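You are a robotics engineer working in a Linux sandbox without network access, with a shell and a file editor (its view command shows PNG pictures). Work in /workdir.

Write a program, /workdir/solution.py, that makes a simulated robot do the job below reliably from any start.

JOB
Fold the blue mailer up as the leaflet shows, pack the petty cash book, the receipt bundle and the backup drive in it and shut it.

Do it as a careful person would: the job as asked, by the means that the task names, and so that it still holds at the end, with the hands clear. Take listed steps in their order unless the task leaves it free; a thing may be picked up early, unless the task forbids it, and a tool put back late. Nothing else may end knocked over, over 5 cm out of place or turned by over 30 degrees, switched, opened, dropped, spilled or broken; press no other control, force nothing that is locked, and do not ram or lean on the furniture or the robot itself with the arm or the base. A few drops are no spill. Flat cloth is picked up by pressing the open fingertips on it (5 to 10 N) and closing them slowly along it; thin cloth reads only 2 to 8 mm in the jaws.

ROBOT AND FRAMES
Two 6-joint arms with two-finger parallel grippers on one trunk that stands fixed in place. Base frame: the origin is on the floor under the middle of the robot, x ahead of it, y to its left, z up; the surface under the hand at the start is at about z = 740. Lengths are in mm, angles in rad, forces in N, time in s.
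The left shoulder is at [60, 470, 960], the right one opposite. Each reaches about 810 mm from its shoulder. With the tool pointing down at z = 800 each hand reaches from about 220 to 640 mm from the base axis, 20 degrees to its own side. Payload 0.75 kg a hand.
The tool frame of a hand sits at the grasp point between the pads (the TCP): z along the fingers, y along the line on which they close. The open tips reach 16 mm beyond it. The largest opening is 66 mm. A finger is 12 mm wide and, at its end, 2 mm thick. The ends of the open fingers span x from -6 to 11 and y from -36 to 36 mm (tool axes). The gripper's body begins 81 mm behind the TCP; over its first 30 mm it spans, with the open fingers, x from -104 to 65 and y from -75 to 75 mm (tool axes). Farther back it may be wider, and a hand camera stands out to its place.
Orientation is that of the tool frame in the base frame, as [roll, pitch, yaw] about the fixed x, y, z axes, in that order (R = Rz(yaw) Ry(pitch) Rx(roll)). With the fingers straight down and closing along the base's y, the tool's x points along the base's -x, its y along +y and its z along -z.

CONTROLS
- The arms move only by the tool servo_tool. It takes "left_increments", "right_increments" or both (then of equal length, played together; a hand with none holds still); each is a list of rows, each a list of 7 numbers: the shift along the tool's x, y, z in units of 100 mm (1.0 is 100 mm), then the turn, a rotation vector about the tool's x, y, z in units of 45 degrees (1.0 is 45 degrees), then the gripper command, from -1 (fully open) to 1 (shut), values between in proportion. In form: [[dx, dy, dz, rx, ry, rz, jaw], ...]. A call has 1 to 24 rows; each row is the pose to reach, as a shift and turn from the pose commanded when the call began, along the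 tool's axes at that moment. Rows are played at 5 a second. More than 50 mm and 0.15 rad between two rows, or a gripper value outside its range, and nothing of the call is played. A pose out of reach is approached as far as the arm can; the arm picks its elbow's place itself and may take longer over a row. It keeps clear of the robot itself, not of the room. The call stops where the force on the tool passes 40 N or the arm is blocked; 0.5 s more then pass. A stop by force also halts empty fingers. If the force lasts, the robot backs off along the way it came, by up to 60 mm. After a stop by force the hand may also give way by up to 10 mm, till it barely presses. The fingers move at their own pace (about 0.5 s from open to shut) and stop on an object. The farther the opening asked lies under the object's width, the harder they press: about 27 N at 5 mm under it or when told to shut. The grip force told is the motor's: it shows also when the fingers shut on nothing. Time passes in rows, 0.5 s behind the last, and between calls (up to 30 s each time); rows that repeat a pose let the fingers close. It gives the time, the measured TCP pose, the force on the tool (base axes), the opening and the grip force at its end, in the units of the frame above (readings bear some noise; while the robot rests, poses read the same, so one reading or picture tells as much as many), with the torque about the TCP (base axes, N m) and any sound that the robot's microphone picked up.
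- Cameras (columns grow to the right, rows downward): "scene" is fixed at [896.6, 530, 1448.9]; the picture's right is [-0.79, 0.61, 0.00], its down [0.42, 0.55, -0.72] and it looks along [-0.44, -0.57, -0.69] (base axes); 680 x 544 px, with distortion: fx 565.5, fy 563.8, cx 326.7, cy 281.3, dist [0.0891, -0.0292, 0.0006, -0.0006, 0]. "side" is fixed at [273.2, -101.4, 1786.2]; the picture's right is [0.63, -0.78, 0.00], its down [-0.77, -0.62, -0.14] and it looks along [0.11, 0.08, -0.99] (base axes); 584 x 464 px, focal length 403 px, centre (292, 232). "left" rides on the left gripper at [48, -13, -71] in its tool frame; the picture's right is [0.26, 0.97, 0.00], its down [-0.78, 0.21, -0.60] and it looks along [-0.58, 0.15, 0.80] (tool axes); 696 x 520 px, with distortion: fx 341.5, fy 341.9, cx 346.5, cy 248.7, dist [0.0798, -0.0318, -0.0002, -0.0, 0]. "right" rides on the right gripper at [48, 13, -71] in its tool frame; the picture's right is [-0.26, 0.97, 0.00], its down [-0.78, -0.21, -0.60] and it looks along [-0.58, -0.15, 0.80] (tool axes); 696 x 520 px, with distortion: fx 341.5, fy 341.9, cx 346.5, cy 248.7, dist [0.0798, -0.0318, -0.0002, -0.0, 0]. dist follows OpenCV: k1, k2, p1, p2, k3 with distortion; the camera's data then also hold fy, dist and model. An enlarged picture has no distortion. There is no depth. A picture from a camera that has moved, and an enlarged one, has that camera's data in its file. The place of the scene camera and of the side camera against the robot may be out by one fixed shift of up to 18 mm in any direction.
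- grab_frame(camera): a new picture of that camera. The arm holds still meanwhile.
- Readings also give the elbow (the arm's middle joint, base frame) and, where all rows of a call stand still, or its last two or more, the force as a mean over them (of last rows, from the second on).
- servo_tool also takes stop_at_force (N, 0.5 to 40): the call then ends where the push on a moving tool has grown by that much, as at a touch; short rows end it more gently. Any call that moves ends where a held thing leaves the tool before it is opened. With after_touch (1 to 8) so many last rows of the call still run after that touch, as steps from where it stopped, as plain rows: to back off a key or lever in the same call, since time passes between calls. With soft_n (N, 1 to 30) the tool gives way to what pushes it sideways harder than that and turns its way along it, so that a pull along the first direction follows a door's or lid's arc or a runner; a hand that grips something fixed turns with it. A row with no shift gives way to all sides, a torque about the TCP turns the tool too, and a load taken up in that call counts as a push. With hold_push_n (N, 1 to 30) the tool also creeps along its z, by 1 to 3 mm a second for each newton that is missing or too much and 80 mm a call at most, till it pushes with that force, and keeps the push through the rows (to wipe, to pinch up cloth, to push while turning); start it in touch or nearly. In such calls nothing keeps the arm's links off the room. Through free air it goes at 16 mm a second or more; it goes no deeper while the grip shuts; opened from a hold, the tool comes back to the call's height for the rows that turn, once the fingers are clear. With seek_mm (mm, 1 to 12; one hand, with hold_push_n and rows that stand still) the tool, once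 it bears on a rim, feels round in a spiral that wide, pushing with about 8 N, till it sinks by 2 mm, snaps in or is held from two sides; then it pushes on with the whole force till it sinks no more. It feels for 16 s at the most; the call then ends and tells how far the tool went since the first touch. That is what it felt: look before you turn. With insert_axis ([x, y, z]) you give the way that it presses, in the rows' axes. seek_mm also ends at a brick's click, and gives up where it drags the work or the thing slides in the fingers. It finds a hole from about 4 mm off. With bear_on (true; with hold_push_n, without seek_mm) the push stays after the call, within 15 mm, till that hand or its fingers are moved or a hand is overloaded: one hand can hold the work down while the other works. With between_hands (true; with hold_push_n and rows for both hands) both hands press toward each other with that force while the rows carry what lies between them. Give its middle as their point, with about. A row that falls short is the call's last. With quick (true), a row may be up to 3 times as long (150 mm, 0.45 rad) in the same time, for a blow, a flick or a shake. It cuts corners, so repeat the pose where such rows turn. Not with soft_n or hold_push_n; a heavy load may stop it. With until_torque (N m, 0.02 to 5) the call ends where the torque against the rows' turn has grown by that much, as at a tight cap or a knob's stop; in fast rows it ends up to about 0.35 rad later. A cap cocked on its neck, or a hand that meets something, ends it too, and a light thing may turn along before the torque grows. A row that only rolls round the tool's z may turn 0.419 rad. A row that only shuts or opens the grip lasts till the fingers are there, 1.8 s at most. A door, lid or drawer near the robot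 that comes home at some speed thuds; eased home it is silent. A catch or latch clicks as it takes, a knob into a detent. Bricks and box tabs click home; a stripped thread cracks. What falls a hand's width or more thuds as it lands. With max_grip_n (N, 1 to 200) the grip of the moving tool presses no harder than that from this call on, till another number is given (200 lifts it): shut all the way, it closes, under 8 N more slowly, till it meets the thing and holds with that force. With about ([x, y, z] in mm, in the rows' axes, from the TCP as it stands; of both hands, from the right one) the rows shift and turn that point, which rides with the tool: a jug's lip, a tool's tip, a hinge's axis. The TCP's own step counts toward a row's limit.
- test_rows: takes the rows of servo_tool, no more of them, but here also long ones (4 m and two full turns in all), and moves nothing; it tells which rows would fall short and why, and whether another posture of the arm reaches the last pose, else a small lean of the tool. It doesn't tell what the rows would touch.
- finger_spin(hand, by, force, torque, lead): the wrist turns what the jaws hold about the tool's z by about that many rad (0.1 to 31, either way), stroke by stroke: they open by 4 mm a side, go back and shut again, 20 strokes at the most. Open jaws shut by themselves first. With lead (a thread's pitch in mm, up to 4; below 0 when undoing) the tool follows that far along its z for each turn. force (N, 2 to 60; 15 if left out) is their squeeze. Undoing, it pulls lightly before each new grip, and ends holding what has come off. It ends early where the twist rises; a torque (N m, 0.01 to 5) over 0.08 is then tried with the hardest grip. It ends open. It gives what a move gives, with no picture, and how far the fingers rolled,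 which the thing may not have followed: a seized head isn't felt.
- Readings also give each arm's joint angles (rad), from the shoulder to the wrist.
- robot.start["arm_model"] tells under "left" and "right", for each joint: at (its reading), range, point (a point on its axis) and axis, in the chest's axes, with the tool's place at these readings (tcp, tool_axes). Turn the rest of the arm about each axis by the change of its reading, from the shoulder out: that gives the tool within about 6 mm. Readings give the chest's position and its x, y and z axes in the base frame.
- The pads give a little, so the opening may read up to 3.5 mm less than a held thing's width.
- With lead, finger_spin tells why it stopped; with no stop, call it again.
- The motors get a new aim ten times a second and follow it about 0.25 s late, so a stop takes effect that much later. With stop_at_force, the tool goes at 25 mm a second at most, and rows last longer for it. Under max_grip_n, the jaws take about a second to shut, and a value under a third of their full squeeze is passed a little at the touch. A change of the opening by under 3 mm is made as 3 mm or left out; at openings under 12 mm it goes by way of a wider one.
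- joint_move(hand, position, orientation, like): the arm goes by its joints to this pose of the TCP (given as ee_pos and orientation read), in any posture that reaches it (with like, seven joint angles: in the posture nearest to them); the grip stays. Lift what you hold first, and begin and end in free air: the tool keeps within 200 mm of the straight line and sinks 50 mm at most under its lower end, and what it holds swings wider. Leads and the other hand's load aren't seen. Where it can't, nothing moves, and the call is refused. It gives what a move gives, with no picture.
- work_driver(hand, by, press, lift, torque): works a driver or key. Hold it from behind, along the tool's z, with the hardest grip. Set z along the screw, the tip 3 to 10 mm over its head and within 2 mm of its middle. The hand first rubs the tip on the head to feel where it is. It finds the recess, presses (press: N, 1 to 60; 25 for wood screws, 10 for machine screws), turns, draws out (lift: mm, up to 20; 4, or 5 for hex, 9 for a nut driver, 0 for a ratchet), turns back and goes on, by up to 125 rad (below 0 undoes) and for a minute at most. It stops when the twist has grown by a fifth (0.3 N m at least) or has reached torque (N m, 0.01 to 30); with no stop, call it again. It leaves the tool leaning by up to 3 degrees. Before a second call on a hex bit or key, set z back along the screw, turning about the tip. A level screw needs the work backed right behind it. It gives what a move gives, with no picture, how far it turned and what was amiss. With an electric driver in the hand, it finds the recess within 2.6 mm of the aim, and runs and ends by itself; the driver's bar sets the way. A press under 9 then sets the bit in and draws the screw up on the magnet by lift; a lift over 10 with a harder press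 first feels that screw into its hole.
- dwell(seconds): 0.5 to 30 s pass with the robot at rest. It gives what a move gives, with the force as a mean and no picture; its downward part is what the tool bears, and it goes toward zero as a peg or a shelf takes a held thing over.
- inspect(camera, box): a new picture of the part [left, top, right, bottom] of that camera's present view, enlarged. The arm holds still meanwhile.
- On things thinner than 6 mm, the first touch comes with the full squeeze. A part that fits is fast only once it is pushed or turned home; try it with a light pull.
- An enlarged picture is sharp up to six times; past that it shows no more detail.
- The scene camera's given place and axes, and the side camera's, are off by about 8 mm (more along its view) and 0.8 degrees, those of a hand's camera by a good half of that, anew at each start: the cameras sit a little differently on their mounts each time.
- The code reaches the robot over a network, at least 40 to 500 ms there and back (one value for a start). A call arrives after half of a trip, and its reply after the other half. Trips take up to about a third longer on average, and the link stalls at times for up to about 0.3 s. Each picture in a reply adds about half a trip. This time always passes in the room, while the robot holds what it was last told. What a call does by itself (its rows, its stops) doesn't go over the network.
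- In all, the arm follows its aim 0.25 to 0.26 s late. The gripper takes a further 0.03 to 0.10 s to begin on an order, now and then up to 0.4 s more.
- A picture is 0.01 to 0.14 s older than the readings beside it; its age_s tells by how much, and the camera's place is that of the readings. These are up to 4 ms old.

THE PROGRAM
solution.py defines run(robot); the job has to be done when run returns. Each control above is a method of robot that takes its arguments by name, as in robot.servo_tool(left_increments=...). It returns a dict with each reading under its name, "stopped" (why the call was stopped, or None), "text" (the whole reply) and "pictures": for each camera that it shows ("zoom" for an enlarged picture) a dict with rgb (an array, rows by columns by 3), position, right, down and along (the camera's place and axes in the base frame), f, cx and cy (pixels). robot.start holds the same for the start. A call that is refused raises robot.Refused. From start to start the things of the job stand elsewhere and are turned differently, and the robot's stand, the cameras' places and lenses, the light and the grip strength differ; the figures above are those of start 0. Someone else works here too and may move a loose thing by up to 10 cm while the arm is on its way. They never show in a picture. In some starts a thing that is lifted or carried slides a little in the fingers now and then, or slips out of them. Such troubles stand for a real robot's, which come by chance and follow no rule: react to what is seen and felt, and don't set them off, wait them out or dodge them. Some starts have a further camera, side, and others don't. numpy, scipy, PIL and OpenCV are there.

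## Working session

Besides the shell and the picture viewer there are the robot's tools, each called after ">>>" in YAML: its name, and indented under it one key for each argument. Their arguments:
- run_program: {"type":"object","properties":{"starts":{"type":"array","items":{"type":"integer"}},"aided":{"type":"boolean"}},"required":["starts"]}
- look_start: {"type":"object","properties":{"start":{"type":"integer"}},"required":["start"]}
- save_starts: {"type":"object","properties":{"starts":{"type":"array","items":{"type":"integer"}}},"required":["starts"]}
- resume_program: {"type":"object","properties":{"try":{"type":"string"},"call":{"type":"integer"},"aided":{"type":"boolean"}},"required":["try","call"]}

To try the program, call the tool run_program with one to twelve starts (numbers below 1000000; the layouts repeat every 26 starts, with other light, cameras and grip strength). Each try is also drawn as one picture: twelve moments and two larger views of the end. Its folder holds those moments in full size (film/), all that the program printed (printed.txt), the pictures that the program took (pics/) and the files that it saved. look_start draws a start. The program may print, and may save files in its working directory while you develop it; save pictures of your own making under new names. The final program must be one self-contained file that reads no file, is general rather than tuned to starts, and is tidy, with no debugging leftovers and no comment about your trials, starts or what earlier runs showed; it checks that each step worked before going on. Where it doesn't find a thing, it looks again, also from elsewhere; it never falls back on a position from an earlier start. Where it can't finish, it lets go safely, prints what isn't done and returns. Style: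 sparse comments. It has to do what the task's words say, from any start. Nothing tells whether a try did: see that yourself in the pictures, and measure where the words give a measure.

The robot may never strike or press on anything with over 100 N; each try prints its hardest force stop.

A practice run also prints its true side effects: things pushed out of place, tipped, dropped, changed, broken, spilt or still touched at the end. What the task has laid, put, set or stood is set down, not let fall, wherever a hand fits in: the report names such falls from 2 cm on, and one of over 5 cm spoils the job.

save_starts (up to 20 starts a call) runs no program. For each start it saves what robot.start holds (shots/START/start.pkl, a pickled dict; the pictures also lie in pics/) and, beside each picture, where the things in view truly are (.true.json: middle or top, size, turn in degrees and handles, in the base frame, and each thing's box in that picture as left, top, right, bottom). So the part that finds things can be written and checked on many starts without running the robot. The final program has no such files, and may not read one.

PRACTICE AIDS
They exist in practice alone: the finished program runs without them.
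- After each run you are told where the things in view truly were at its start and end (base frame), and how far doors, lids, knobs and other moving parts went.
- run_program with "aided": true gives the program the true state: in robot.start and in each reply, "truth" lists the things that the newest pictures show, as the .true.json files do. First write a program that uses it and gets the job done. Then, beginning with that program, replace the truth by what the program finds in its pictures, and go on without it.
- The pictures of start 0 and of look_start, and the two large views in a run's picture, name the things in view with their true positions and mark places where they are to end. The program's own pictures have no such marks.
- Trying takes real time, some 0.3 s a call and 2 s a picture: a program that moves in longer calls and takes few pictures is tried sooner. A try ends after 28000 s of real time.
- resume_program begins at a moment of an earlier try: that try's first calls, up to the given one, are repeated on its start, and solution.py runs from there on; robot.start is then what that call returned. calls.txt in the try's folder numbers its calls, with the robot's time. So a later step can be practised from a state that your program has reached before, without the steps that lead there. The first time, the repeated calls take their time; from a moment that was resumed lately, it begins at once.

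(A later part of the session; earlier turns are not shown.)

View /workdir/tmp/m.png

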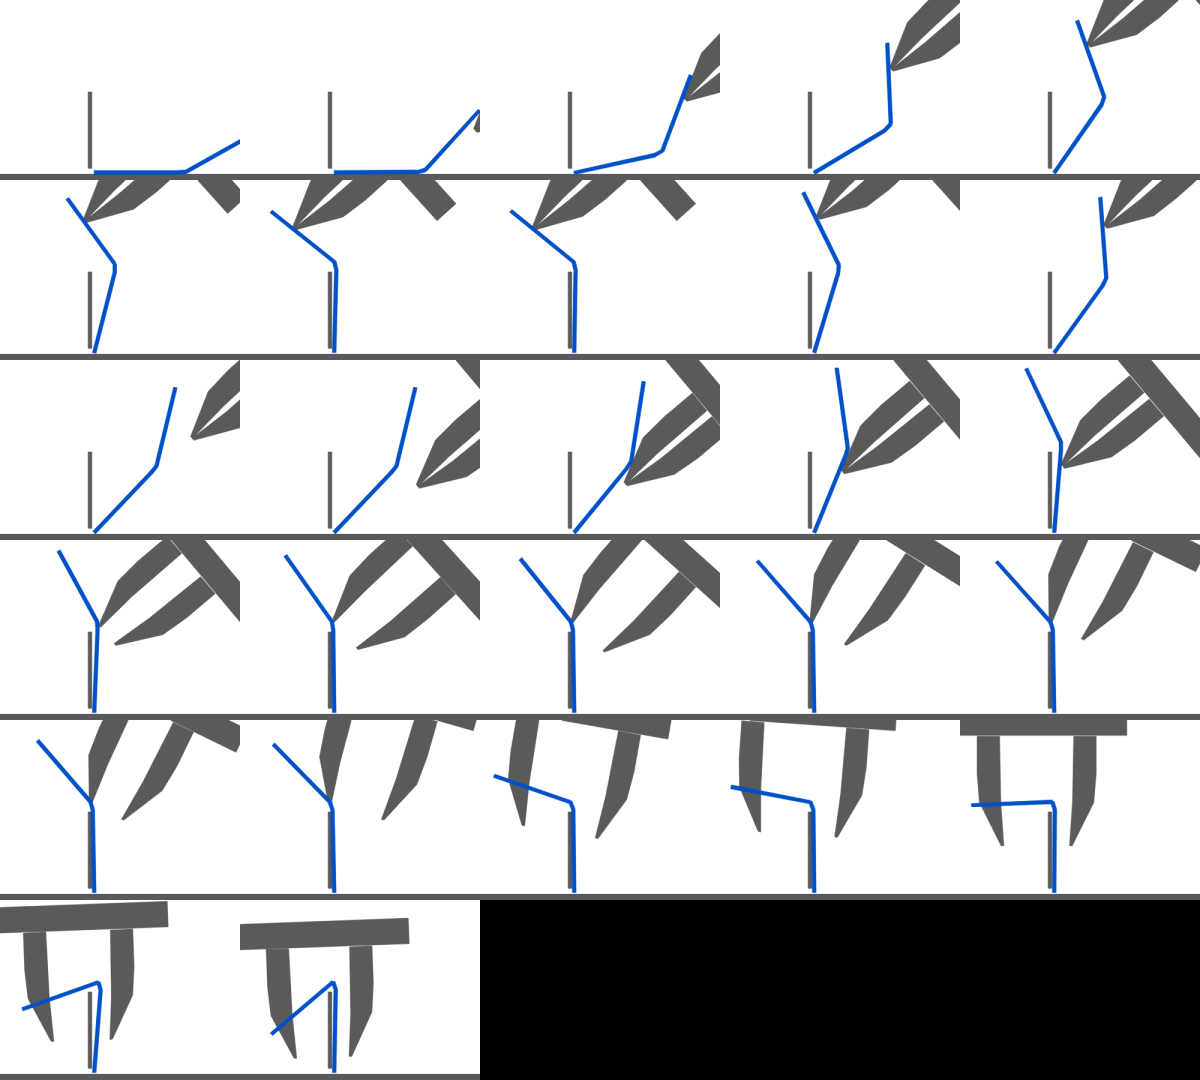

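```bash
cd /workdir; ls; wc -l src/*.py; cat src/h_job.py | sed -n 1,380p
```

```text
__pycache__
an1.py
an2.py
c1.py
c2.py
c3.py
c4.py
cal.pkl
cal1.py
cal2.py
cal3.py
chk.py
cl.py
corner.py
dev.py
devjob.py
devtail.py
dry.py
dump.py
e1.py
e10.py
e11.py
e12.py
e13.py
e14.py
e15.py
e16.py
e17.py
e18.py
e19.py
e2.py
e20.py
e21.py
e3.py
e4.py
e5.py
e6.py
e7.py
e8.py
e9.py
foot.py
fr.py
fr2.py
fr3.py
fr4.py
fr5.py
geo.py
hull.py
it0.py
it1.py
it2.py
it3.py
ks.py
lg.py
lib0.py
locals.json
mk.sh
mont.py
ob.py
opt.py
pics
plan.py
poses.json
pr.py
runs
s1.py
s2.py
s3.py
s4.py
shots
sim2d.py
sim3.py
solution.py
src
src_v1
st.py
start0
tint.py
tk.py
tk2.py
tk3.py
tmp
vis0.py
x_common.py
  141 src/a_core.py
   91 src/b_box.py
   88 src/c_view.py
  109 src/d_err.py
  259 src/e_rig.py
  189 src/f_track.py
   70 src/f_xitems.py
   59 src/g_cal.py
  733 src/h_job.py
   13 src/z_run.py
 1752 total


# ---------------------------------------------------------------- the job

FIRST_PLACE, WORK_PLACE = vec(325, 10, 3), vec(405, 0, 0)
LETTER = {1: 'L', -1: 'R'}
# fingertip place, heading, tilt, spin: for looking at the mailer (in its frame) and at the table (in the base frame)
VANTAGE = {'front': ((-47, 285, 190), -80, 25, -80), 'middle': ((50, 285, 190), -100, 25, -100),
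           'back': ((133, 285, 190), -80, 25, -80), 'high': ((-86, 201, 287), -52, 37, -52)}
LOOKOUTS = [((255, 430, 990), 0, 0, 0), ((430, 300, 990), 0, 12, 0), ((330, 135, 1000), -90, 8, 0)]
# the leading fingertip's way round a side flap: v, z, tilt of the tool, gap of the jaws
ROLL = [(222, 37, 48, 0), (197, 63, 48, 0), (169, 86, 48, 0), (140, 100, 44, 20), (112, 103, 38, 52), (88, 99, 34, 64),
        (68, 86, 24, 64), (58, 68, 12, 64), (60, 52, 4, 62), (68, 36, 0, 55), (77, 22, -2, 47), (80, 7, -2, 44)]


def within_reach(s, point, spin=None):
    """A fingertip pose at a point of the base frame, leaning from the shoulder as far as the reach asks."""
    dx, dy = point[:2] - vec(60, 470 * s)
    heading = np.degrees(np.arctan2(dy, dx))
    tilt = np.interp(np.hypot(dx, dy), [525, 620, 700, 750], [6, 23, 40, 55])
    R = attitude(heading, tilt, heading if spin is None else spin)
    return frame(R, point - R @ TIP)


def polar(r, angle, behind=0.0):
    """A point `r` along a panel that stands at `angle`, and `behind` its middle plane: (along the flat, off it)."""
    return vec(r * cosd(angle) + behind * sind(angle), r * sind(angle) - behind * cosd(angle))


def leaned(T, degrees):
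    """The pose swung about the jaws' line at the fingertips, which draws the gripper's body back."""
    R = turn(Y, -degrees)
    return T @ frame(R, TIP - R @ TIP)


def leaning(du, dv):
    """Heading and tilt of fingers that go that far along u and v for each mm down."""
    return np.degrees([np.arctan2(dv, du), np.arctan(np.hypot(du, dv))])


def stages(a, b, step):
    return np.linspace(a, b, max(1, int(np.ceil(abs(b - a) / step))) + 1)


class Bench:
    """What is known of the mailer and the things, and the ways of looking, holding and backing off."""

    def __init__(self, robot):
        self.rig = Rig(robot)
        self.place = None
        self.angles = dict.fromkeys(CREASES, 0.0)
        self.doubts = {}
        self.locked = set()
        self.items = {}
        self.holding = {}
        self.vantage = {}

    # ---- poses in the box's frame, given for the left hand and mirrored for the right

    def ground(self, place=None):
        x, y, yaw = self.place if place is None else place
        return frame(turn(Z, yaw), (x, y, TABLE))

    def at(self, s, point, heading, tilt, spin, finger=0.0):
        """Tool pose with `point` at the fingertips' middle, or `finger` mm from it along the jaws' line."""
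        return self.ground() @ hand_pose(s, vec(*point), heading, tilt, spin) @ frame(None, (0, -s * finger, 0))

    def clamp(self, s, panel, angles, point, slant, flipped=False):
        """Tool pose with the jaws across a flap at a point of the flat blank; `slant` turns the fingers toward +u."""
        z, y = vec(sind(slant), -s * cosd(slant), 0), Z * s * (1 if flipped else -1)
        R = np.c_[np.cross(y, z), y, z]
        F = panel_frames(shift(self.ground(), Z * 2.1), {**self.angles, **angles})[panel]
        return F @ frame(R, vec(point[0], s * point[1], 0) - R @ TIP)

    def near(self, s, spin=-45):
        return self.at(s, (-50, 205, 140), -90, 15, spin)

    def stand_by(self, *sides, vantage='front'):
        self.rig.swing({HAND[s]: [(self.at(s, *VANTAGE[vantage]), OPEN)] for s in sides})
        self.vantage.update(dict.fromkeys(sides, vantage))

    def look_out(self, hands, n=0):
        self.rig.swing({h: [(hand_pose(SIDE[h], *LOOKOUTS[n]), OPEN)] for h in hands})

    # ---- looking

    def expect(self, spread=15, **angles):
        self.angles.update(angles)
        self.doubts.update(dict.fromkeys(angles, spread))

    def views(self):
        frames = panel_frames(on_table(*self.place), self.angles)
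        points = np.vstack([apply(frames[name], np.pad(p[3], ((0, 0), (0, 1)))) for name, p in PANELS.items()])
        points = np.vstack([points + d for d in block((-35, 35), (-35, 35), (0, 35))])
        return [self.rig.zoom(c, points) for c in self.rig.fixed] + [self.rig.look(h) for h in HANDS]

    def observe(self):
        """Finds the mailer's place and angles; where that is unclear, the free hands look from elsewhere too."""
        rig, views = self.rig, self.views()
        state = np.r_[self.place, [self.angles[name] for name in CREASES]]
        spreads = np.r_[3, 3, 1, [0.1 if name in self.locked else self.doubts.get(name, 2 + 2 * (abs(self.angles[name]) > 3))
                                  for name in CREASES]]
        needed = np.r_[40, [4 * (name in self.doubts and name[:3] != 'top') for name in CREASES]]
        free = [s for s in (1, -1) if s not in self.holding]
        others = [v for v in ('high', 'middle', 'front') if v != self.vantage.get(free[0])]
        for vantage in (*others[:2], None):
            best, found, shown = track(views, state, spreads)
            if found[0] < 0.45 * shown[0]:
                views += [rig.look(c) for c in rig.fixed]
                best, found, shown = track(views, state, spreads, far=True)
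                state[:3] = best[:3]
            self.place, clear = best[:3], found >= np.maximum(needed, 0.45 * shown * (needed > 0))
            if clear.all() or not vantage:
                break
            with suppress(Failed):
                self.stand_by(*free, vantage=vantage)
            views += [rig.look(HAND[s]) for s in free]
        if found[0] < 0.3 * shown[0]:
            raise Failed('the mailer was not seen clearly')
        self.angles.update(zip(CREASES, best[3:]))
        self.doubts = {}

    def locate(self, names):
        """Finds things on the table, from one lookout after the other; gives those that were not found."""
        rig, views = self.rig, []
        for n in range(len(LOOKOUTS) + 1):
            views += [rig.look(c) for c in (*rig.fixed, *HANDS)]
            found = {name: find_item(name, views, (500, 0), (300, 620)) for name in names}
            self.items.update({name: place for name, (score, place) in found.items() if score > 0.47})
            names = [name for name in names if found[name][0] < (0.56 if n < len(LOOKOUTS) else 0.47)]
            if not names or n == len(LOOKOUTS):
                return names
            self.look_out(HANDS, n)

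    def find(self, *names):
        missing = self.locate(names)
        if missing:
            raise Failed(f'the {missing[0]} was not found')

    # ---- trying and backing off

    def see_to(self, what, done, action, settings):
        """Acts with one setting after the other, until the pictures show that it has worked."""
        for setting in settings:
            if done():
                return
            try:
                action(setting)
            except Failed as trouble:
                print(f'Trouble with {what}: {trouble}')
                self.recover()
            self.observe()
        if not done():
            raise Failed(f'{what} did not succeed')

    def recover(self):
        self.doubts = {name: 20 for name in CREASES if name not in self.locked and abs(self.angles[name]) > 3}
        for _ in range(3):
            self.back_off()
            with suppress(Failed):
                return self.stand_by(1, -1)

    def back_off(self):
        """Frees the card and draws the hands back the way that their fingers point."""
        rig = self.rig
        for s in sorted((1, -1), key=lambda s: s in self.holding):
            h = HAND[s]
            with suppress(Failed):
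                rig.relax(h)
                gripping = rig.jaw[h] > jaw_for(30) and rig.width(h) > 0.8
                rig.grip(h, jaw_for(rig.width(h) + 30) if gripping else rig.jaw[h])
                if s in self.holding:
                    self.lift_off([h], 20)
            with suppress(Failed):
                rig.go(h, rig.pose(h) @ frame(None, -65 * Z), step=15)
            with suppress(Failed):
                rig.go(h, shift(rig.pose(h), Z * max(TABLE + 140 - rig.tip(h)[2], 10)), step=20)
        self.holding = {}

    # ---- pressing and dragging

    def press_on(self, poses, force):
        """Sets shut fingertips down from just above and bears on what lies under them."""
        self.rig.move({h: [shift(T, Z * 13)] for h, T in poses.items()})
        self.rig.move({h: [T] for h, T in poses.items()}, step=3)
        self.rig.press({h: -force * Z for h in poses})

    def lift_off(self, hands, height):
        rig = self.rig
        rig.relax(*hands)
        rig.move({h: [shift(rig.goal[h], Z * z) for z in (4, 12, height)] for h in hands}, step=25)

    def drag(self, paths, force, step):
        self.rig.swing({h: [(shift(path[0], Z * 70), SHUT)] for h, path in paths.items()})
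        self.press_on({h: path[0] for h, path in paths.items()}, force)
        self.rig.move({h: path[1:] for h, path in paths.items()}, step=step)
        self.lift_off(list(paths), 70)

    def hold(self, s, point, angles, force):
        """One fingertip holds the blank down while the other hand works."""
        if self.holding.get(s) != point:
            self.let_go()
            h, T = HAND[s], self.at(s, (*point, 1), *angles)
            self.rig.swing({h: [(self.near(s, np.clip(angles[2], -150, 60)), SHUT), shift(T, Z * 95)]})
            self.holding[s] = point
            self.press_on({h: T}, force)
            self.observe()

    def let_go(self, vantage='front'):
        for s in list(self.holding):
            self.lift_off([HAND[s]], 110)
            self.stand_by(s, vantage=vantage)
            del self.holding[s]


class Job(Bench):

    def get_ready(self):
        self.place = calibrate(self.rig)
        self.clear_table()

    def clear_table(self):
        """Slides the three things aside, within easy reach and out of the blank's way."""
        self.find(*THINGS)
        spots = {}
        for s in (1, -1):
            names = sorted((n for n in THINGS if s * (self.items[n][1] - self.place[1]) > 0), key=lambda n: self.items[n][0])
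            for name, x in zip(names, (285, 435, 560)[len(names) == 1:]):
                spots[name] = s, vec(x, np.clip(0.75 * self.place[1] + 470 * s, -480, 480))
        for _ in range(8):
            paths, names = {}, []
            for name, (s, spot) in spots.items():
                here = self.items[name][:2]
                if HAND[s] not in paths and np.linalg.norm(here - spot) > 35:
                    via = spot + (20, -120 * s) if here[0] > 480 and s * (spot[1] - here[1]) > 150 else (here + spot) / 2
                    points = np.vstack([np.linspace(here, via, 4), np.linspace(via, spot, 4)[1:]])
                    paths[HAND[s]] = [within_reach(s, vec(*p, TABLE + THICK - 1)) for p in points]
                    names.append(name)
            if not paths:
                return
            try:
                self.drag(paths, 4, 12)
            except Failed as trouble:
                print(f'Trouble with sliding things aside: {trouble}')
                self.back_off()
            self.look_out(paths)
            self.find(*THINGS)
        raise Failed('the things could not be slid aside')

    def shift_blank(self, target, limits, point, spin):
        def slide(_):
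            places = np.linspace(self.place, target + np.clip(target - self.place, (-3, -7, -3), (3, 7, 3)), 5)
            self.drag({HAND[s]: [within_reach(s, apply(self.ground(p), (point[0], s * point[1], 1)), p[2] + s * spin)
                                 for p in places] for s in (1, -1)}, 7, 7)
            self.place = target
            self.stand_by(1, -1)
        self.let_go()
        self.see_to('sliding the blank into place', lambda: np.linalg.norm((self.place - target) / limits) < 1, slide, range(5))

    # ---- getting a flap off the table

    def pry(self, s, u, root, length, end):
        """Lifts a flap by a light pressure on its edge, so that its crease keeps it off the table."""
        def tip(r, z):
            return self.at(s, (u, root + r + 6, z), -90, 5, 0, 33)
        rig, h = self.rig, HAND[s]
        rig.swing({h: [(tip(length, 75), OPEN)]})
        rig.go(h, tip(length, 10))
        rig.settle(h, tries=2)
        rig.go(h, tip(length, -2), step=2)
        table = rig.pose(h)[2, 3] - tip(length, 0)[2, 3]
        rig.relax(h, lift=0.1)
        rig.grip(h, SHUT, 2)
        rig.go(h, tip(length, table - 2), step=2)
        rig.press({h: -6 * Z}, rows=1)
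        rig.load[h] = np.zeros(3)
        rig.go(h, *[tip(*(polar(length, a) + (0, table))) for a in stages(0, end, 7)], step=3)
        self.note('pried', h)
        rig.wait(4)
        rig.grip(h, OPEN)
        rig.go(h, shift(rig.goal[h], Z * 30))

    def catch(self, h, T):
        """Slides the lower open finger under a raised flap and shuts the jaws on it."""
        rig = self.rig
        outside = shift(T, -45 * unit(T[:3, 2] * (1, 1, 0)))
        rig.swing({h: [(shift(outside, Z * 70), OPEN)]})
        rig.go(h, outside, step=20)
        rig.settle(h, tries=3)
        rig.go(h, T, step=6)
        rig.go(h, (T, jaw_for(16)))
        rig.grip(h, SHUT)
        self.note('caught', h)
        if rig.width(h) < 0.8:
            raise Failed('the jaws missed the flap')

    def slip_off(self, *hands):
        rig = self.rig
        rig.move({h: [(rig.goal[h], jaw_for(34))] * 2 + [rig.goal[h] @ frame(None, -70 * Z)] for h in hands}, step=20)

    # ---- front and back walls

    def pry_wing(self, _):
        self.hold(-1, (185, 45), (-50, 22, -60), 14)
        self.pry(1, 208, 97, 60.5, 28 if self.angles['wingL'] < 6 else 42)
        self.expect(wingL=max(self.angles['wingL'], 6))
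        self.stand_by(1, vantage='back')

    def start_back_wall(self, enough):
        def grip(wall, wing):
            return self.clamp(1, 'wingL', {'back': wall, 'lid': 0, 'wingL': wing}, (185, 135), slant, flipped=True)
        rig, begin = self.rig, self.angles['back'] * (self.angles['back'] > 8)
        self.see_to('lifting a wing', lambda: self.angles['wingL'] > enough or begin, self.pry_wing, range(7))
        self.hold(-1, (-28, 65), (-35, 13, -90), 20)
        for slant in (-15, -11, -7, -3):
            if rig.reaches('left', shift(grip(begin, 44), vec(12, 45, 70))):
                break
        rig.swing({'left': [self.at(1, (170, 210, 120), -100, 25, -100)]})
        self.catch('left', grip(begin, 44))
        rig.go('left', *[grip(a, 44 - 0.35 * a) for a in stages(begin, 112, 8)], step=10)
        rig.wait(5)
        self.note('top', 'left')
        rig.go('left', *[grip(a, 5) for a in stages(112, 68, 8)], step=14)
        self.slip_off('left')
        self.expect(back=52, wingL=16)
        self.stand_by(1)
        self.let_go()

    def hold_middle(self):
        self.hold(-1, (24, 40), (-90, 22, 100), 24)

    def pry_ear(self, _):
        self.hold_middle()
        self.pry(1, -96, 105, 62.5, 45)
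        self.expect(earFL=20)
        self.stand_by(1)

    def start_front_wall(self, enough):
        def grip(wall, ear):
            return self.clamp(1, 'earFL', {'front': wall, 'earFL': ear}, (-103, 143), 15)
        begin = self.angles['front'] * (self.angles['front'] > 8)
        self.see_to('lifting an ear', lambda: self.angles['earFL'] > enough or begin, self.pry_ear, range(6))
        self.hold_middle()
        self.catch('left', grip(begin, 44))
        self.rig.go('left', *[grip(a, 44 + 0.18 * a) for a in stages(begin, 64, 8)], step=10)
        self.rig.wait(4)
        self.note('top', 'left')
        self.rig.go('left', grip(52, 48), grip(42, 42), step=14)
        self.slip_off('left')
        self.expect(front=35, earFL=32)
        self.stand_by(1)

    def flatten_ear(self, end):
        def tip(a, above=3):
            F = panel_frames(frame(None, Z * 2.1), {**self.angles, 'earFL': a})['earFL']
            return self.at(1, apply(F, (-104, 153, above)), -90, 12, -20)
        rig = self.rig
        self.hold_middle()
        rig.swing({'left': [(shift(tip(40), Z * 70), SHUT)]})
        rig.go('left', tip(self.angles['earFL'], 14), tip(end), step=8)
        rig.wait(4)
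        self.note('flat', 'left')
        rig.go('left', shift(tip(10), Z * 70), step=20)
        self.expect(earFL=8, front=self.angles['front'] - 7)
        self.stand_by(1)

    def crease_front_wall(self, end):
        def tip(a):
            lean, below = np.interp(a, [14, 45, 100, 150], [6, 12, 5, 0]), np.interp(a, [14, 60], [14, 11])
            r, z = polar(68.7, a, 1.4) - (below * np.tan(np.radians(lean + 4)) + np.interp(a, [25, 60], [4, 0]), below)
            if a > 70:
                r, z = polar(57, a, 2)
            return self.at(1, (-66.5 - r, 38, z + 2), *leaning(*np.tan(np.radians([lean, -15]))), 90, 33)
        rig = self.rig
        self.hold_middle()
        begin = min(self.angles['front'], 75)
        outside = shift(tip(begin), -11 * self.ground()[:3, 0])
        rig.swing({'left': [(self.near(1, 30), OPEN), shift(outside, Z * 60)]})
        rig.go('left', outside, step=15)
        rig.go('left', *[tip(a) for a in stages(begin, end, 14)], step=7)
```

```bash
cd /workdir; cat src/h_job.py | sed -n 380,740p
```

```text
        rig.go('left', *[tip(a) for a in stages(begin, end, 14)], step=7)
        rig.settle('left', tries=1)
        rig.wait(5)
        self.note('front held', 'left')
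        rig.go('left', *[tip(a) for a in stages(end, 76, 20)], shift(tip(76), Z * 60), step=15)
        self.expect(front=88, earFL=-22, earFR=-22)
        rig.swing({'left': [self.near(1)]})
        self.stand_by(1, vantage='middle')

    def push_back_wall(self, s, end, seconds):
        def rod(a, v=84):
            u, z = polar(76, a, 6)
            return self.at(s, (66.5 + u, v, z + 2), -100, 65, -100)
        rig, h, begin = self.rig, HAND[s], min(self.angles['back'], 80) - 8
        rig.swing({h: [(self.at(s, (20, 250, 140), -100, 40, -100), SHUT), shift(rod(begin, 220), Z * 50)]})
        rig.go(h, rod(begin, 190), rod(begin, 120))
        rig.go(h, rod(begin), *[rod(a) for a in stages(begin, end, 11)[1:]], step=7)
        if seconds:
            rig.settle(h, tries=2)
            rig.wait(seconds)
        self.note('back held', h)
        rig.go(h, *[rod(a) for a in stages(end, 74, 15)], rod(74, 215), step=15)
        self.expect(back=88)
        self.stand_by(s)

    def crease_back_wall(self, end):
        self.hold(-1, (-20, 160), (-90, 40, -120), 20)
        self.push_back_wall(1, end, 5)
        self.expect(earBL=-15, earBR=-15, wingL=18)

    def raise_walls(self):
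        angles = self.angles
        self.observe()
        self.shift_blank(FIRST_PLACE, (11, 18, 7.5), (100, 135), -15)
        self.see_to('lifting the back wall', lambda: angles['back'] > 38, self.start_back_wall, (7.5, 13, 13))
        self.shift_blank(WORK_PLACE, (11, 15, 5), (-10, 140), -75)
        self.mark('pose2')
        self.see_to('lifting the front wall', lambda: angles['front'] > 22, self.start_front_wall, (12, 20, 20))
        self.see_to('flattening an ear', lambda: angles['earFL'] < 16, self.flatten_ear, (-12, -16, -20))
        self.mark('frontstart')
        self.see_to('folding the front wall', lambda: angles['front'] > 84, self.crease_front_wall, (155, 160, 165))
        self.mark('front')
        self.see_to('folding the back wall', lambda: angles['back'] > 85, self.crease_back_wall, (168, 172, 175))

    # ---- ears and side walls

    def hold_floor(self, s):
        self.hold(s, (-12, 55), (-90, 10, -180), 20)

    def crease_ear(self, s, k, end):
        """Pushes a front (k = -1) or back (k = 1) ear round into the box."""
        def tip(a):
            v, u = polar(52, a, 5)
            if k < 0:
                angles = np.interp(a, [35, 80], [-70, -88]), 47, -60
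            else:
                angles = np.interp(a, [0, 55, 105, 143], [-110, -88, -88, -75]), 54, np.interp(a, [105, 143], [0, 10])
            return self.at(s, (k * (66.5 - u), 105 + v, 25), *angles)
        rig, h, name = self.rig, HAND[s], 'ear' + 'FB'[k > 0] + LETTER[s]
        self.hold_floor(-s)
        begin = min(self.angles[name], 70) - 20
        outside = tip(begin) @ frame(None, (-45 if k > 0 else -25) * Z)
        rig.swing({h: [(shift(outside, Z * 60), SHUT)]})
        rig.go(h, outside, tip(begin))
        rig.go(h, *[tip(a) for a in stages(begin, end, 15)[1:]], step=7)
        rig.settle(h, tries=1)
        rig.wait(5)
        self.note(name + ' held', h)
        rig.go(h, *[tip(a) for a in stages(end, 70, 20)], tip(70) @ frame(None, -70 * Z), step=15)
        self.expect(**{name: 86})
        self.stand_by(s)

    def fold_ears(self, sides=(1, -1)):
        for s in sides:
            for k in (-1, 1):
                self.see_to('folding an ear', lambda: self.angles['ear' + 'FB'[k > 0] + LETTER[s]] > 78,
                            lambda end: self.crease_ear(s, k, end), (148, 155, 160))

    def square_walls(self, s):
        """Nudges both walls upright: where they lean out, the ears stand too high for the side wall to roll over."""
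        def tip(u, z=58):
            return self.at(s, (u, 50, z), -90, 10, 0)
        rig, h = self.rig, HAND[s]
        self.hold_floor(-s)
        self.push_back_wall(s, 91, 0)
        rig.swing({h: [(tip(-102, 105), SHUT)]})
        rig.go(h, tip(-102))
        rig.go(h, tip(-88), tip(-73), step=5)
        self.note('front nudged', h)
        rig.go(h, tip(-98), tip(-98, 105), step=15)
        self.expect(6, front=88)
        self.stand_by(s)

    def side_angles(self, s):
        return [self.angles[name + LETTER[s]] for name in ('outer', 'top', 'inner')]

    def pry_side(self, s):
        self.hold_floor(-s)
        self.pry(s, -12, 184.2, 67.3, 55)
        self.expect(20, **{'top' + LETTER[s]: 12, 'inner' + LETTER[s]: 12})
        self.stand_by(s)

    def roll_side(self, s):
        """The leading fingertip curls the side flap over the ears; the jaws then pinch it and rock it into its slots."""
        def jaws(*way):
            return [(leaned(self.at(s, (-22, v, z), -90, tilt, 0, -gap / 2), 16), jaw_for(gap)) for v, z, tilt, gap in way]
        rig, h, k = self.rig, HAND[s], LETTER[s]
        self.hold_floor(-s)
        flat = panel_frames(frame(None, Z * 2.1), self.angles)['inner' + k]
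        v, z = max(apply(flat, [(0, s * 184.2, 0), (0, s * 251.5, 0)])[:, 1:] * (s, 1), key=lambda p: p[0])
        way = [p for p in ROLL if p[0] < v + 30]
        if v > 225:
            way = [(v + out, max(z - 18, 5), 48, 0) for out in (16, 0)] + way
        rig.swing({h: jaws((way[0][0] + 4, way[0][1] + 60, *way[0][2:]))})
        rig.go(h, *jaws(way[0]), step=15)
        rig.settle(h, tries=1)
        rig.go(h, *jaws(*way[1:]), step=6)
        self.note('roll', h)
        rig.go(h, *jaws((81, 9, -3, 36), (82, 12, -3, 31)), step=3)
        rig.go(h, *jaws((100, 12, -3, 0), (103, 13, 0, 0), (105, 15, 4, 0), (105, 15, 4, 0)), step=3)
        self.note('pinched', h)
        rig.go(h, *jaws((105, 8, -5, 0), (105, 8, -5, 0)), step=3)
        self.note('rocked', h)
        rig.go(h, *jaws((94, 16, 0, 22), (88, 20, 0, 34), (88, 90, 0, 34)), step=15)
        rig.go(h, *jaws((103, 90, 0, 0)))
        self.press_on({h: leaned(self.at(s, (-5, 103, 73), -90, 0, 0), 25)}, 25)
        self.note('pressed', h)
        self.lift_off([h], 50)
        self.expect(50, **{name + k: 90 for name in ('outer', 'top', 'inner')})
        self.stand_by(s)

    def fold_side(self, s):
        def standing():
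            outer, top, inner = self.side_angles(s)
            return outer > 80 and top + inner > 160

        def attempt(n):
            if not standing():
                self.rig.clicks = 0
                self.fold_ears([s])
                with suppress(Failed):
                    self.see_to('squaring the walls', lambda: min(self.angles['front'], self.angles['back']) > 87 or n,
                                self.square_walls, [s])
                self.see_to('flattening a wing', lambda: self.angles['wing' + k] < 7,
                            lambda end: self.turn_wings([s], end, -2), (-18, -24, -30))
                self.see_to('lifting a side flap', lambda: sum(self.side_angles(s)) > 15, lambda _: self.pry_side(s), range(6))
                self.mark('pried' + k)
            self.roll_side(s)
        k = LETTER[s]
        self.see_to('rolling a side wall in', lambda: standing() and self.rig.clicks >= 2, attempt, range(4))
        self.locked |= {name + k for name in ('earF', 'earB', 'outer', 'top', 'inner')}
        self.angles.update(dict.fromkeys(self.locked, 90.0))

    # ---- packing

    def take(self, name, s):
        """Grips a thing across its width and lifts it a little; gives the pose in which it was gripped."""
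        def grasp(z):
            x, y, yaw = self.items[name]
            return hand_pose(s, vec(x, s * y, TABLE + z), 0, 0, wrap(s * yaw + 45, 180) - 45)
        rig, h = self.rig, HAND[s]
        rig.swing({h: [(grasp(115) @ frame(None, 30 * X), OPEN)]})
        score, place = find_item(name, [rig.look(h)], self.items[name][:2], (30, 30))
        if score < 0.45:
            raise Failed(f'the {name} is not where it was')
        self.items[name] = place
        rig.swing({h: [grasp(60)]})
        rig.go(h, grasp(28))
        rig.settle(h)
        rig.go(h, grasp(4), step=6)
        rig.grip(h, SHUT, 20)
        self.note('gripped', h)
        if not self.carries(h):
            rig.grip(h, OPEN)
            raise Failed(f'the jaws missed the {name}')
        rig.go(h, grasp(30), step=10)
        return grasp(4)

    def carries(self, h):
        return 45 < self.rig.width(h) < 61

    def put_in(self, name, again):
        """Lays a thing on those in the box; tells whether it is in there."""
        def over(z, v=12):
            return self.at(s, (np.interp(z, [40, 62], [-9, -22]), v, z), 0, 0, -90)
        if again and self.in_box(name):
            return True
        s = 1 if self.items[name][1] > self.place[1] else -1
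        rig, h, floor = self.rig, HAND[s], CARD + THINGS.index(name) * THICK + 4
        origin = self.take(name, s)
        try:
            rig.swing({h: [over(30, 260), over(100, 200)]})
            if not self.carries(h):
                raise Failed(f'the {name} slipped')
            rig.go(h, over(100), over(62), over(floor + 14), step=22)
            rig.settle(h, within=2, tries=1)
            rig.go(h, over(floor - 2), step=4)
        except Failed:
            if self.carries(h):
                rig.go(h, shift(rig.pose(h), Z * (TABLE + 110 - rig.tip(h)[2])))
                rig.swing({h: [over(110, 260), shift(origin, Z * 30)]})
                rig.go(h, origin, step=6)
            rig.grip(h, OPEN)
            raise
        self.note('set', h)
        set_down = self.carries(h)
        rig.grip(h, jaw_for(64))
        rig.go(h, over(max(floor + 14, 40)), over(62), over(100), over(115, 150), step=22)
        self.stand_by(s)
        return set_down

    def in_box(self, name):
        """Looks for a thing that has moved or slipped: on the table, and then among those in the box."""
        if not self.locate([name]):
            return np.all(np.abs(apply(inv(self.ground()), (*self.items[name][:2], TABLE))[:2]) < (HALF_U, HALF_V))
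        top = TABLE + CARD + THICK * (THINGS.index(name) + 1)
        if find_item(name, [self.rig.look(c) for c in (*self.rig.fixed, *HANDS)], self.place[:2], (45, 75), top)[0] < 0.33:
            raise Failed(f'the {name} was not found')
        return True

    def pack(self, name):
        results = [False]
        self.let_go()
        self.see_to(f'packing the {name}', lambda: results[-1], lambda n: results.append(self.put_in(name, n)), range(5))

    # ---- the lid

    def turn_wings(self, sides, end, rest):
        """Clamps lid wings, holds them at `end` until the creases have set, and lets go at `rest`."""
        def grip(s, a):
            return self.clamp(s, 'wing' + LETTER[s], {'wing' + LETTER[s]: a}, (220, 137), -53)
        rig, hands = self.rig, [HAND[s] for s in sides]
        begin = {s: self.angles['wing' + LETTER[s]] for s in sides}
        rig.swing({HAND[s]: [(shift(self.near(s), Z * 60), jaw_for(50)), grip(s, begin[s]) @ frame(None, -70 * Z)] for s in sides})
        rig.move({HAND[s]: [grip(s, begin[s]), (grip(s, begin[s]), SHUT), grip(s, begin[s])] for s in sides}, step=15)
        self.note('wings', *hands)
        count = len(stages(begin[sides[0]], end, 9))
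        rig.move({HAND[s]: [grip(s, a) for a in np.linspace(begin[s], end, count)] for s in sides}, step=12)
        rig.wait(4)
        self.note('wings held', *hands)
        rig.move({HAND[s]: [grip(s, a) for a in stages(end, rest, 12)] for s in sides}, step=15)
        self.slip_off(*hands)
        self.expect(**{'wing' + LETTER[s]: rest for s in sides})
        self.stand_by(*sides)

    def crease_wings(self, end):
        """Pinches each wing against the lid."""
        def jaws(s, a, out=0):
            v, u = polar(45, a, 2)
            gap = (u + 2) / 0.95 + np.interp(a, [50, 90, 110], [16, 4, 0]) if a > 50 else 54
            lean = (lid[0] - 66.5) * 1.0
            return self.at(s, (66.5 + lean - u, 97 + v + out, lid[2]), -108, 65, -108, -gap / 2), jaw_for(gap)
        rig, sides = self.rig, (1, -1)
        lid = apply(panel_frames(frame(None, Z * 2.1), self.angles)['lid'], (214, 0, 0))
        begin = min(self.angles['wingL'], self.angles['wingR'], 85) - 12
        rig.swing({HAND[s]: [jaws(s, begin, 70)] for s in sides})
        rig.move({HAND[s]: [jaws(s, begin, 10)] for s in sides})
        rig.move({HAND[s]: [jaws(s, a) for a in stages(begin, end, 12)] for s in sides}, step=5)
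        rig.wait(6)
        self.note('wings pinched', *HANDS)
        rig.move({HAND[s]: [jaws(s, a) for a in stages(end, 80, 20)] + [jaws(s, 80, 100)] for s in sides}, step=12)
        self.expect(wingL=93, wingR=93)
        self.stand_by(1, -1, vantage='high')

    def fold_wings(self):
        def short(enough):
            return [s for s in (1, -1) if self.angles['wing' + LETTER[s]] < enough]
        self.see_to('turning the wings', lambda: not short(38), lambda _: self.turn_wings(short(38), 92, 54), range(3))
        self.mark('wings0')
        self.see_to('folding the wings', lambda: not short(86), self.crease_wings, (157, 162, 166))

    def hold_wall(self):
        """The right hand lays both open fingertips on its side wall, clear of the lid."""
        if not self.holding:
            T = self.at(-1, (0, 104, 76), -90, 70, -90)
            self.rig.swing({'right': [(shift(T, self.ground()[:3, :3] @ vec(0, -25, 50)), OPEN)]})
            self.rig.go('right', shift(T, Z * 13))
            self.rig.settle('right', tries=3)
            self.holding[-1] = (0, 104)
            self.press_on({'right': T}, 13)
            self.observe()

    def fold_tuck(self, end):
        def grip(a):
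            return self.clamp(1, 'tuck', {'lid': self.angles['lid'] - min(self.lid_angle(), 0), 'tuck': a}, (310, 50), -60)
        self.hold_wall()
        rig, begin = self.rig, self.angles['tuck']
        rig.swing({'left': [(shift(self.near(1), Z * 170), OPEN), grip(begin) @ frame(None, -60 * Z)]})
        rig.go('left', grip(begin), (grip(begin), SHUT), grip(begin), step=15)
        self.note('tuck gripped', 'left')
        rig.go('left', *[grip(a) for a in stages(begin, end, 9)], step=12)
        rig.wait(4)
        self.note('tuck held', *HANDS)
        rig.go('left', *[grip(a) for a in stages(end, 0.58 * end, 12)], step=15)
        self.slip_off('left')
        self.expect(tuck=0.58 * end)
        self.stand_by(1, vantage='high')

    def lid_angle(self):
        return self.angles['back'] + self.angles['lid'] - 90

    def shut_lid(self, force):
        """One finger steers the tuck flap in behind the front wall while the other presses the lid down."""
        def astride(lid, tuck, above=0):
            z, u = polar(LID, lid) + polar(40, lid + tuck, 1.4)
            lean = np.interp(lid, [30, 65], [0, 22])
            gap = np.clip((40 * sind(tuck) + 1.4) / cosd(lid - lean), np.interp(lid, [20, 45], [64, 44]), 64)
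            angles = leaning(np.tan(np.radians(lean)), np.interp(lid, [0, 45], [-0.8, -0.1]))
            return self.at(1, (66.5 - u, 5, 70.2 + z + above), *angles, -90, -gap / 2), jaw_for(gap)

        def on_lid(lid, r=100, lean=0, above=0):
            z, u = polar(r, lid, 1.4)
            return self.at(1, (66.5 - u, 5, 70.2 + z + above), *leaning(np.tan(np.radians(lean)), -0.1), -90, 33), OPEN
        rig = self.rig
        self.hold_wall()
        lid, tuck = self.lid_angle(), self.angles['tuck']
        if lid < 66:
            over, jaw = astride(lid, tuck, 45)
            rig.swing({'left': [(shift(over, Y * 130), jaw), over]})
            rig.go('left', astride(lid, tuck, 12))
            way = [(lid + t * (55 - lid), np.interp(t, [0, 0.55, 0.82, 1], [tuck + 4, max(tuck + 4, 76), 92, 112]))
                   for t in np.linspace(0, 1, 12)]
            rig.go('left', *[astride(*p) for p in way], step=6)
            rig.settle('left', tries=1)
            self.note('tuck over', *HANDS)
            rig.go('left', astride(60, 113), astride(65, 113), astride(70, 110), step=3)
            self.note('tuck in', *HANDS)
            rig.go('left', on_lid(70, 86, 14), step=4)
            lid = 71
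        else:
            rig.swing({'left': [on_lid(lid, above=60)]})
            rig.go('left', on_lid(lid, above=12))
        rig.go('left', *[on_lid(a) for a in stages(lid, 91, 5)], step=4)
        self.note('down', *HANDS)
        rig.press({'left': -force * Z})
        rig.wait(5)
        self.note('pressed', 'left')
        self.lift_off(['left'], 80)
        self.expect(30, lid=90)
        self.angles['tuck'] = 90
        self.stand_by(1, vantage='high')

    def close(self):
        self.see_to('folding the tuck flap', lambda: self.angles['tuck'] > 45, self.fold_tuck, (100, 108, 115))
        self.mark('tuck')
        self.see_to('shutting the lid', lambda: self.lid_angle() > 86, self.shut_lid, (12, 16, 20, 20))
        self.let_go('high')

    def steps(self):
        return [('making room', self.get_ready), ('raising the front and back walls', self.raise_walls),
                ('folding the ears in', self.fold_ears), ('rolling the right side in', lambda: self.fold_side(-1)),
                ('rolling the left side in', lambda: self.fold_side(1)),
                *[(f'packing the {name}', lambda name=name: self.pack(name)) for name in THINGS],
                ('folding the wings', self.fold_wings), ('shutting the lid', self.close)]
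```

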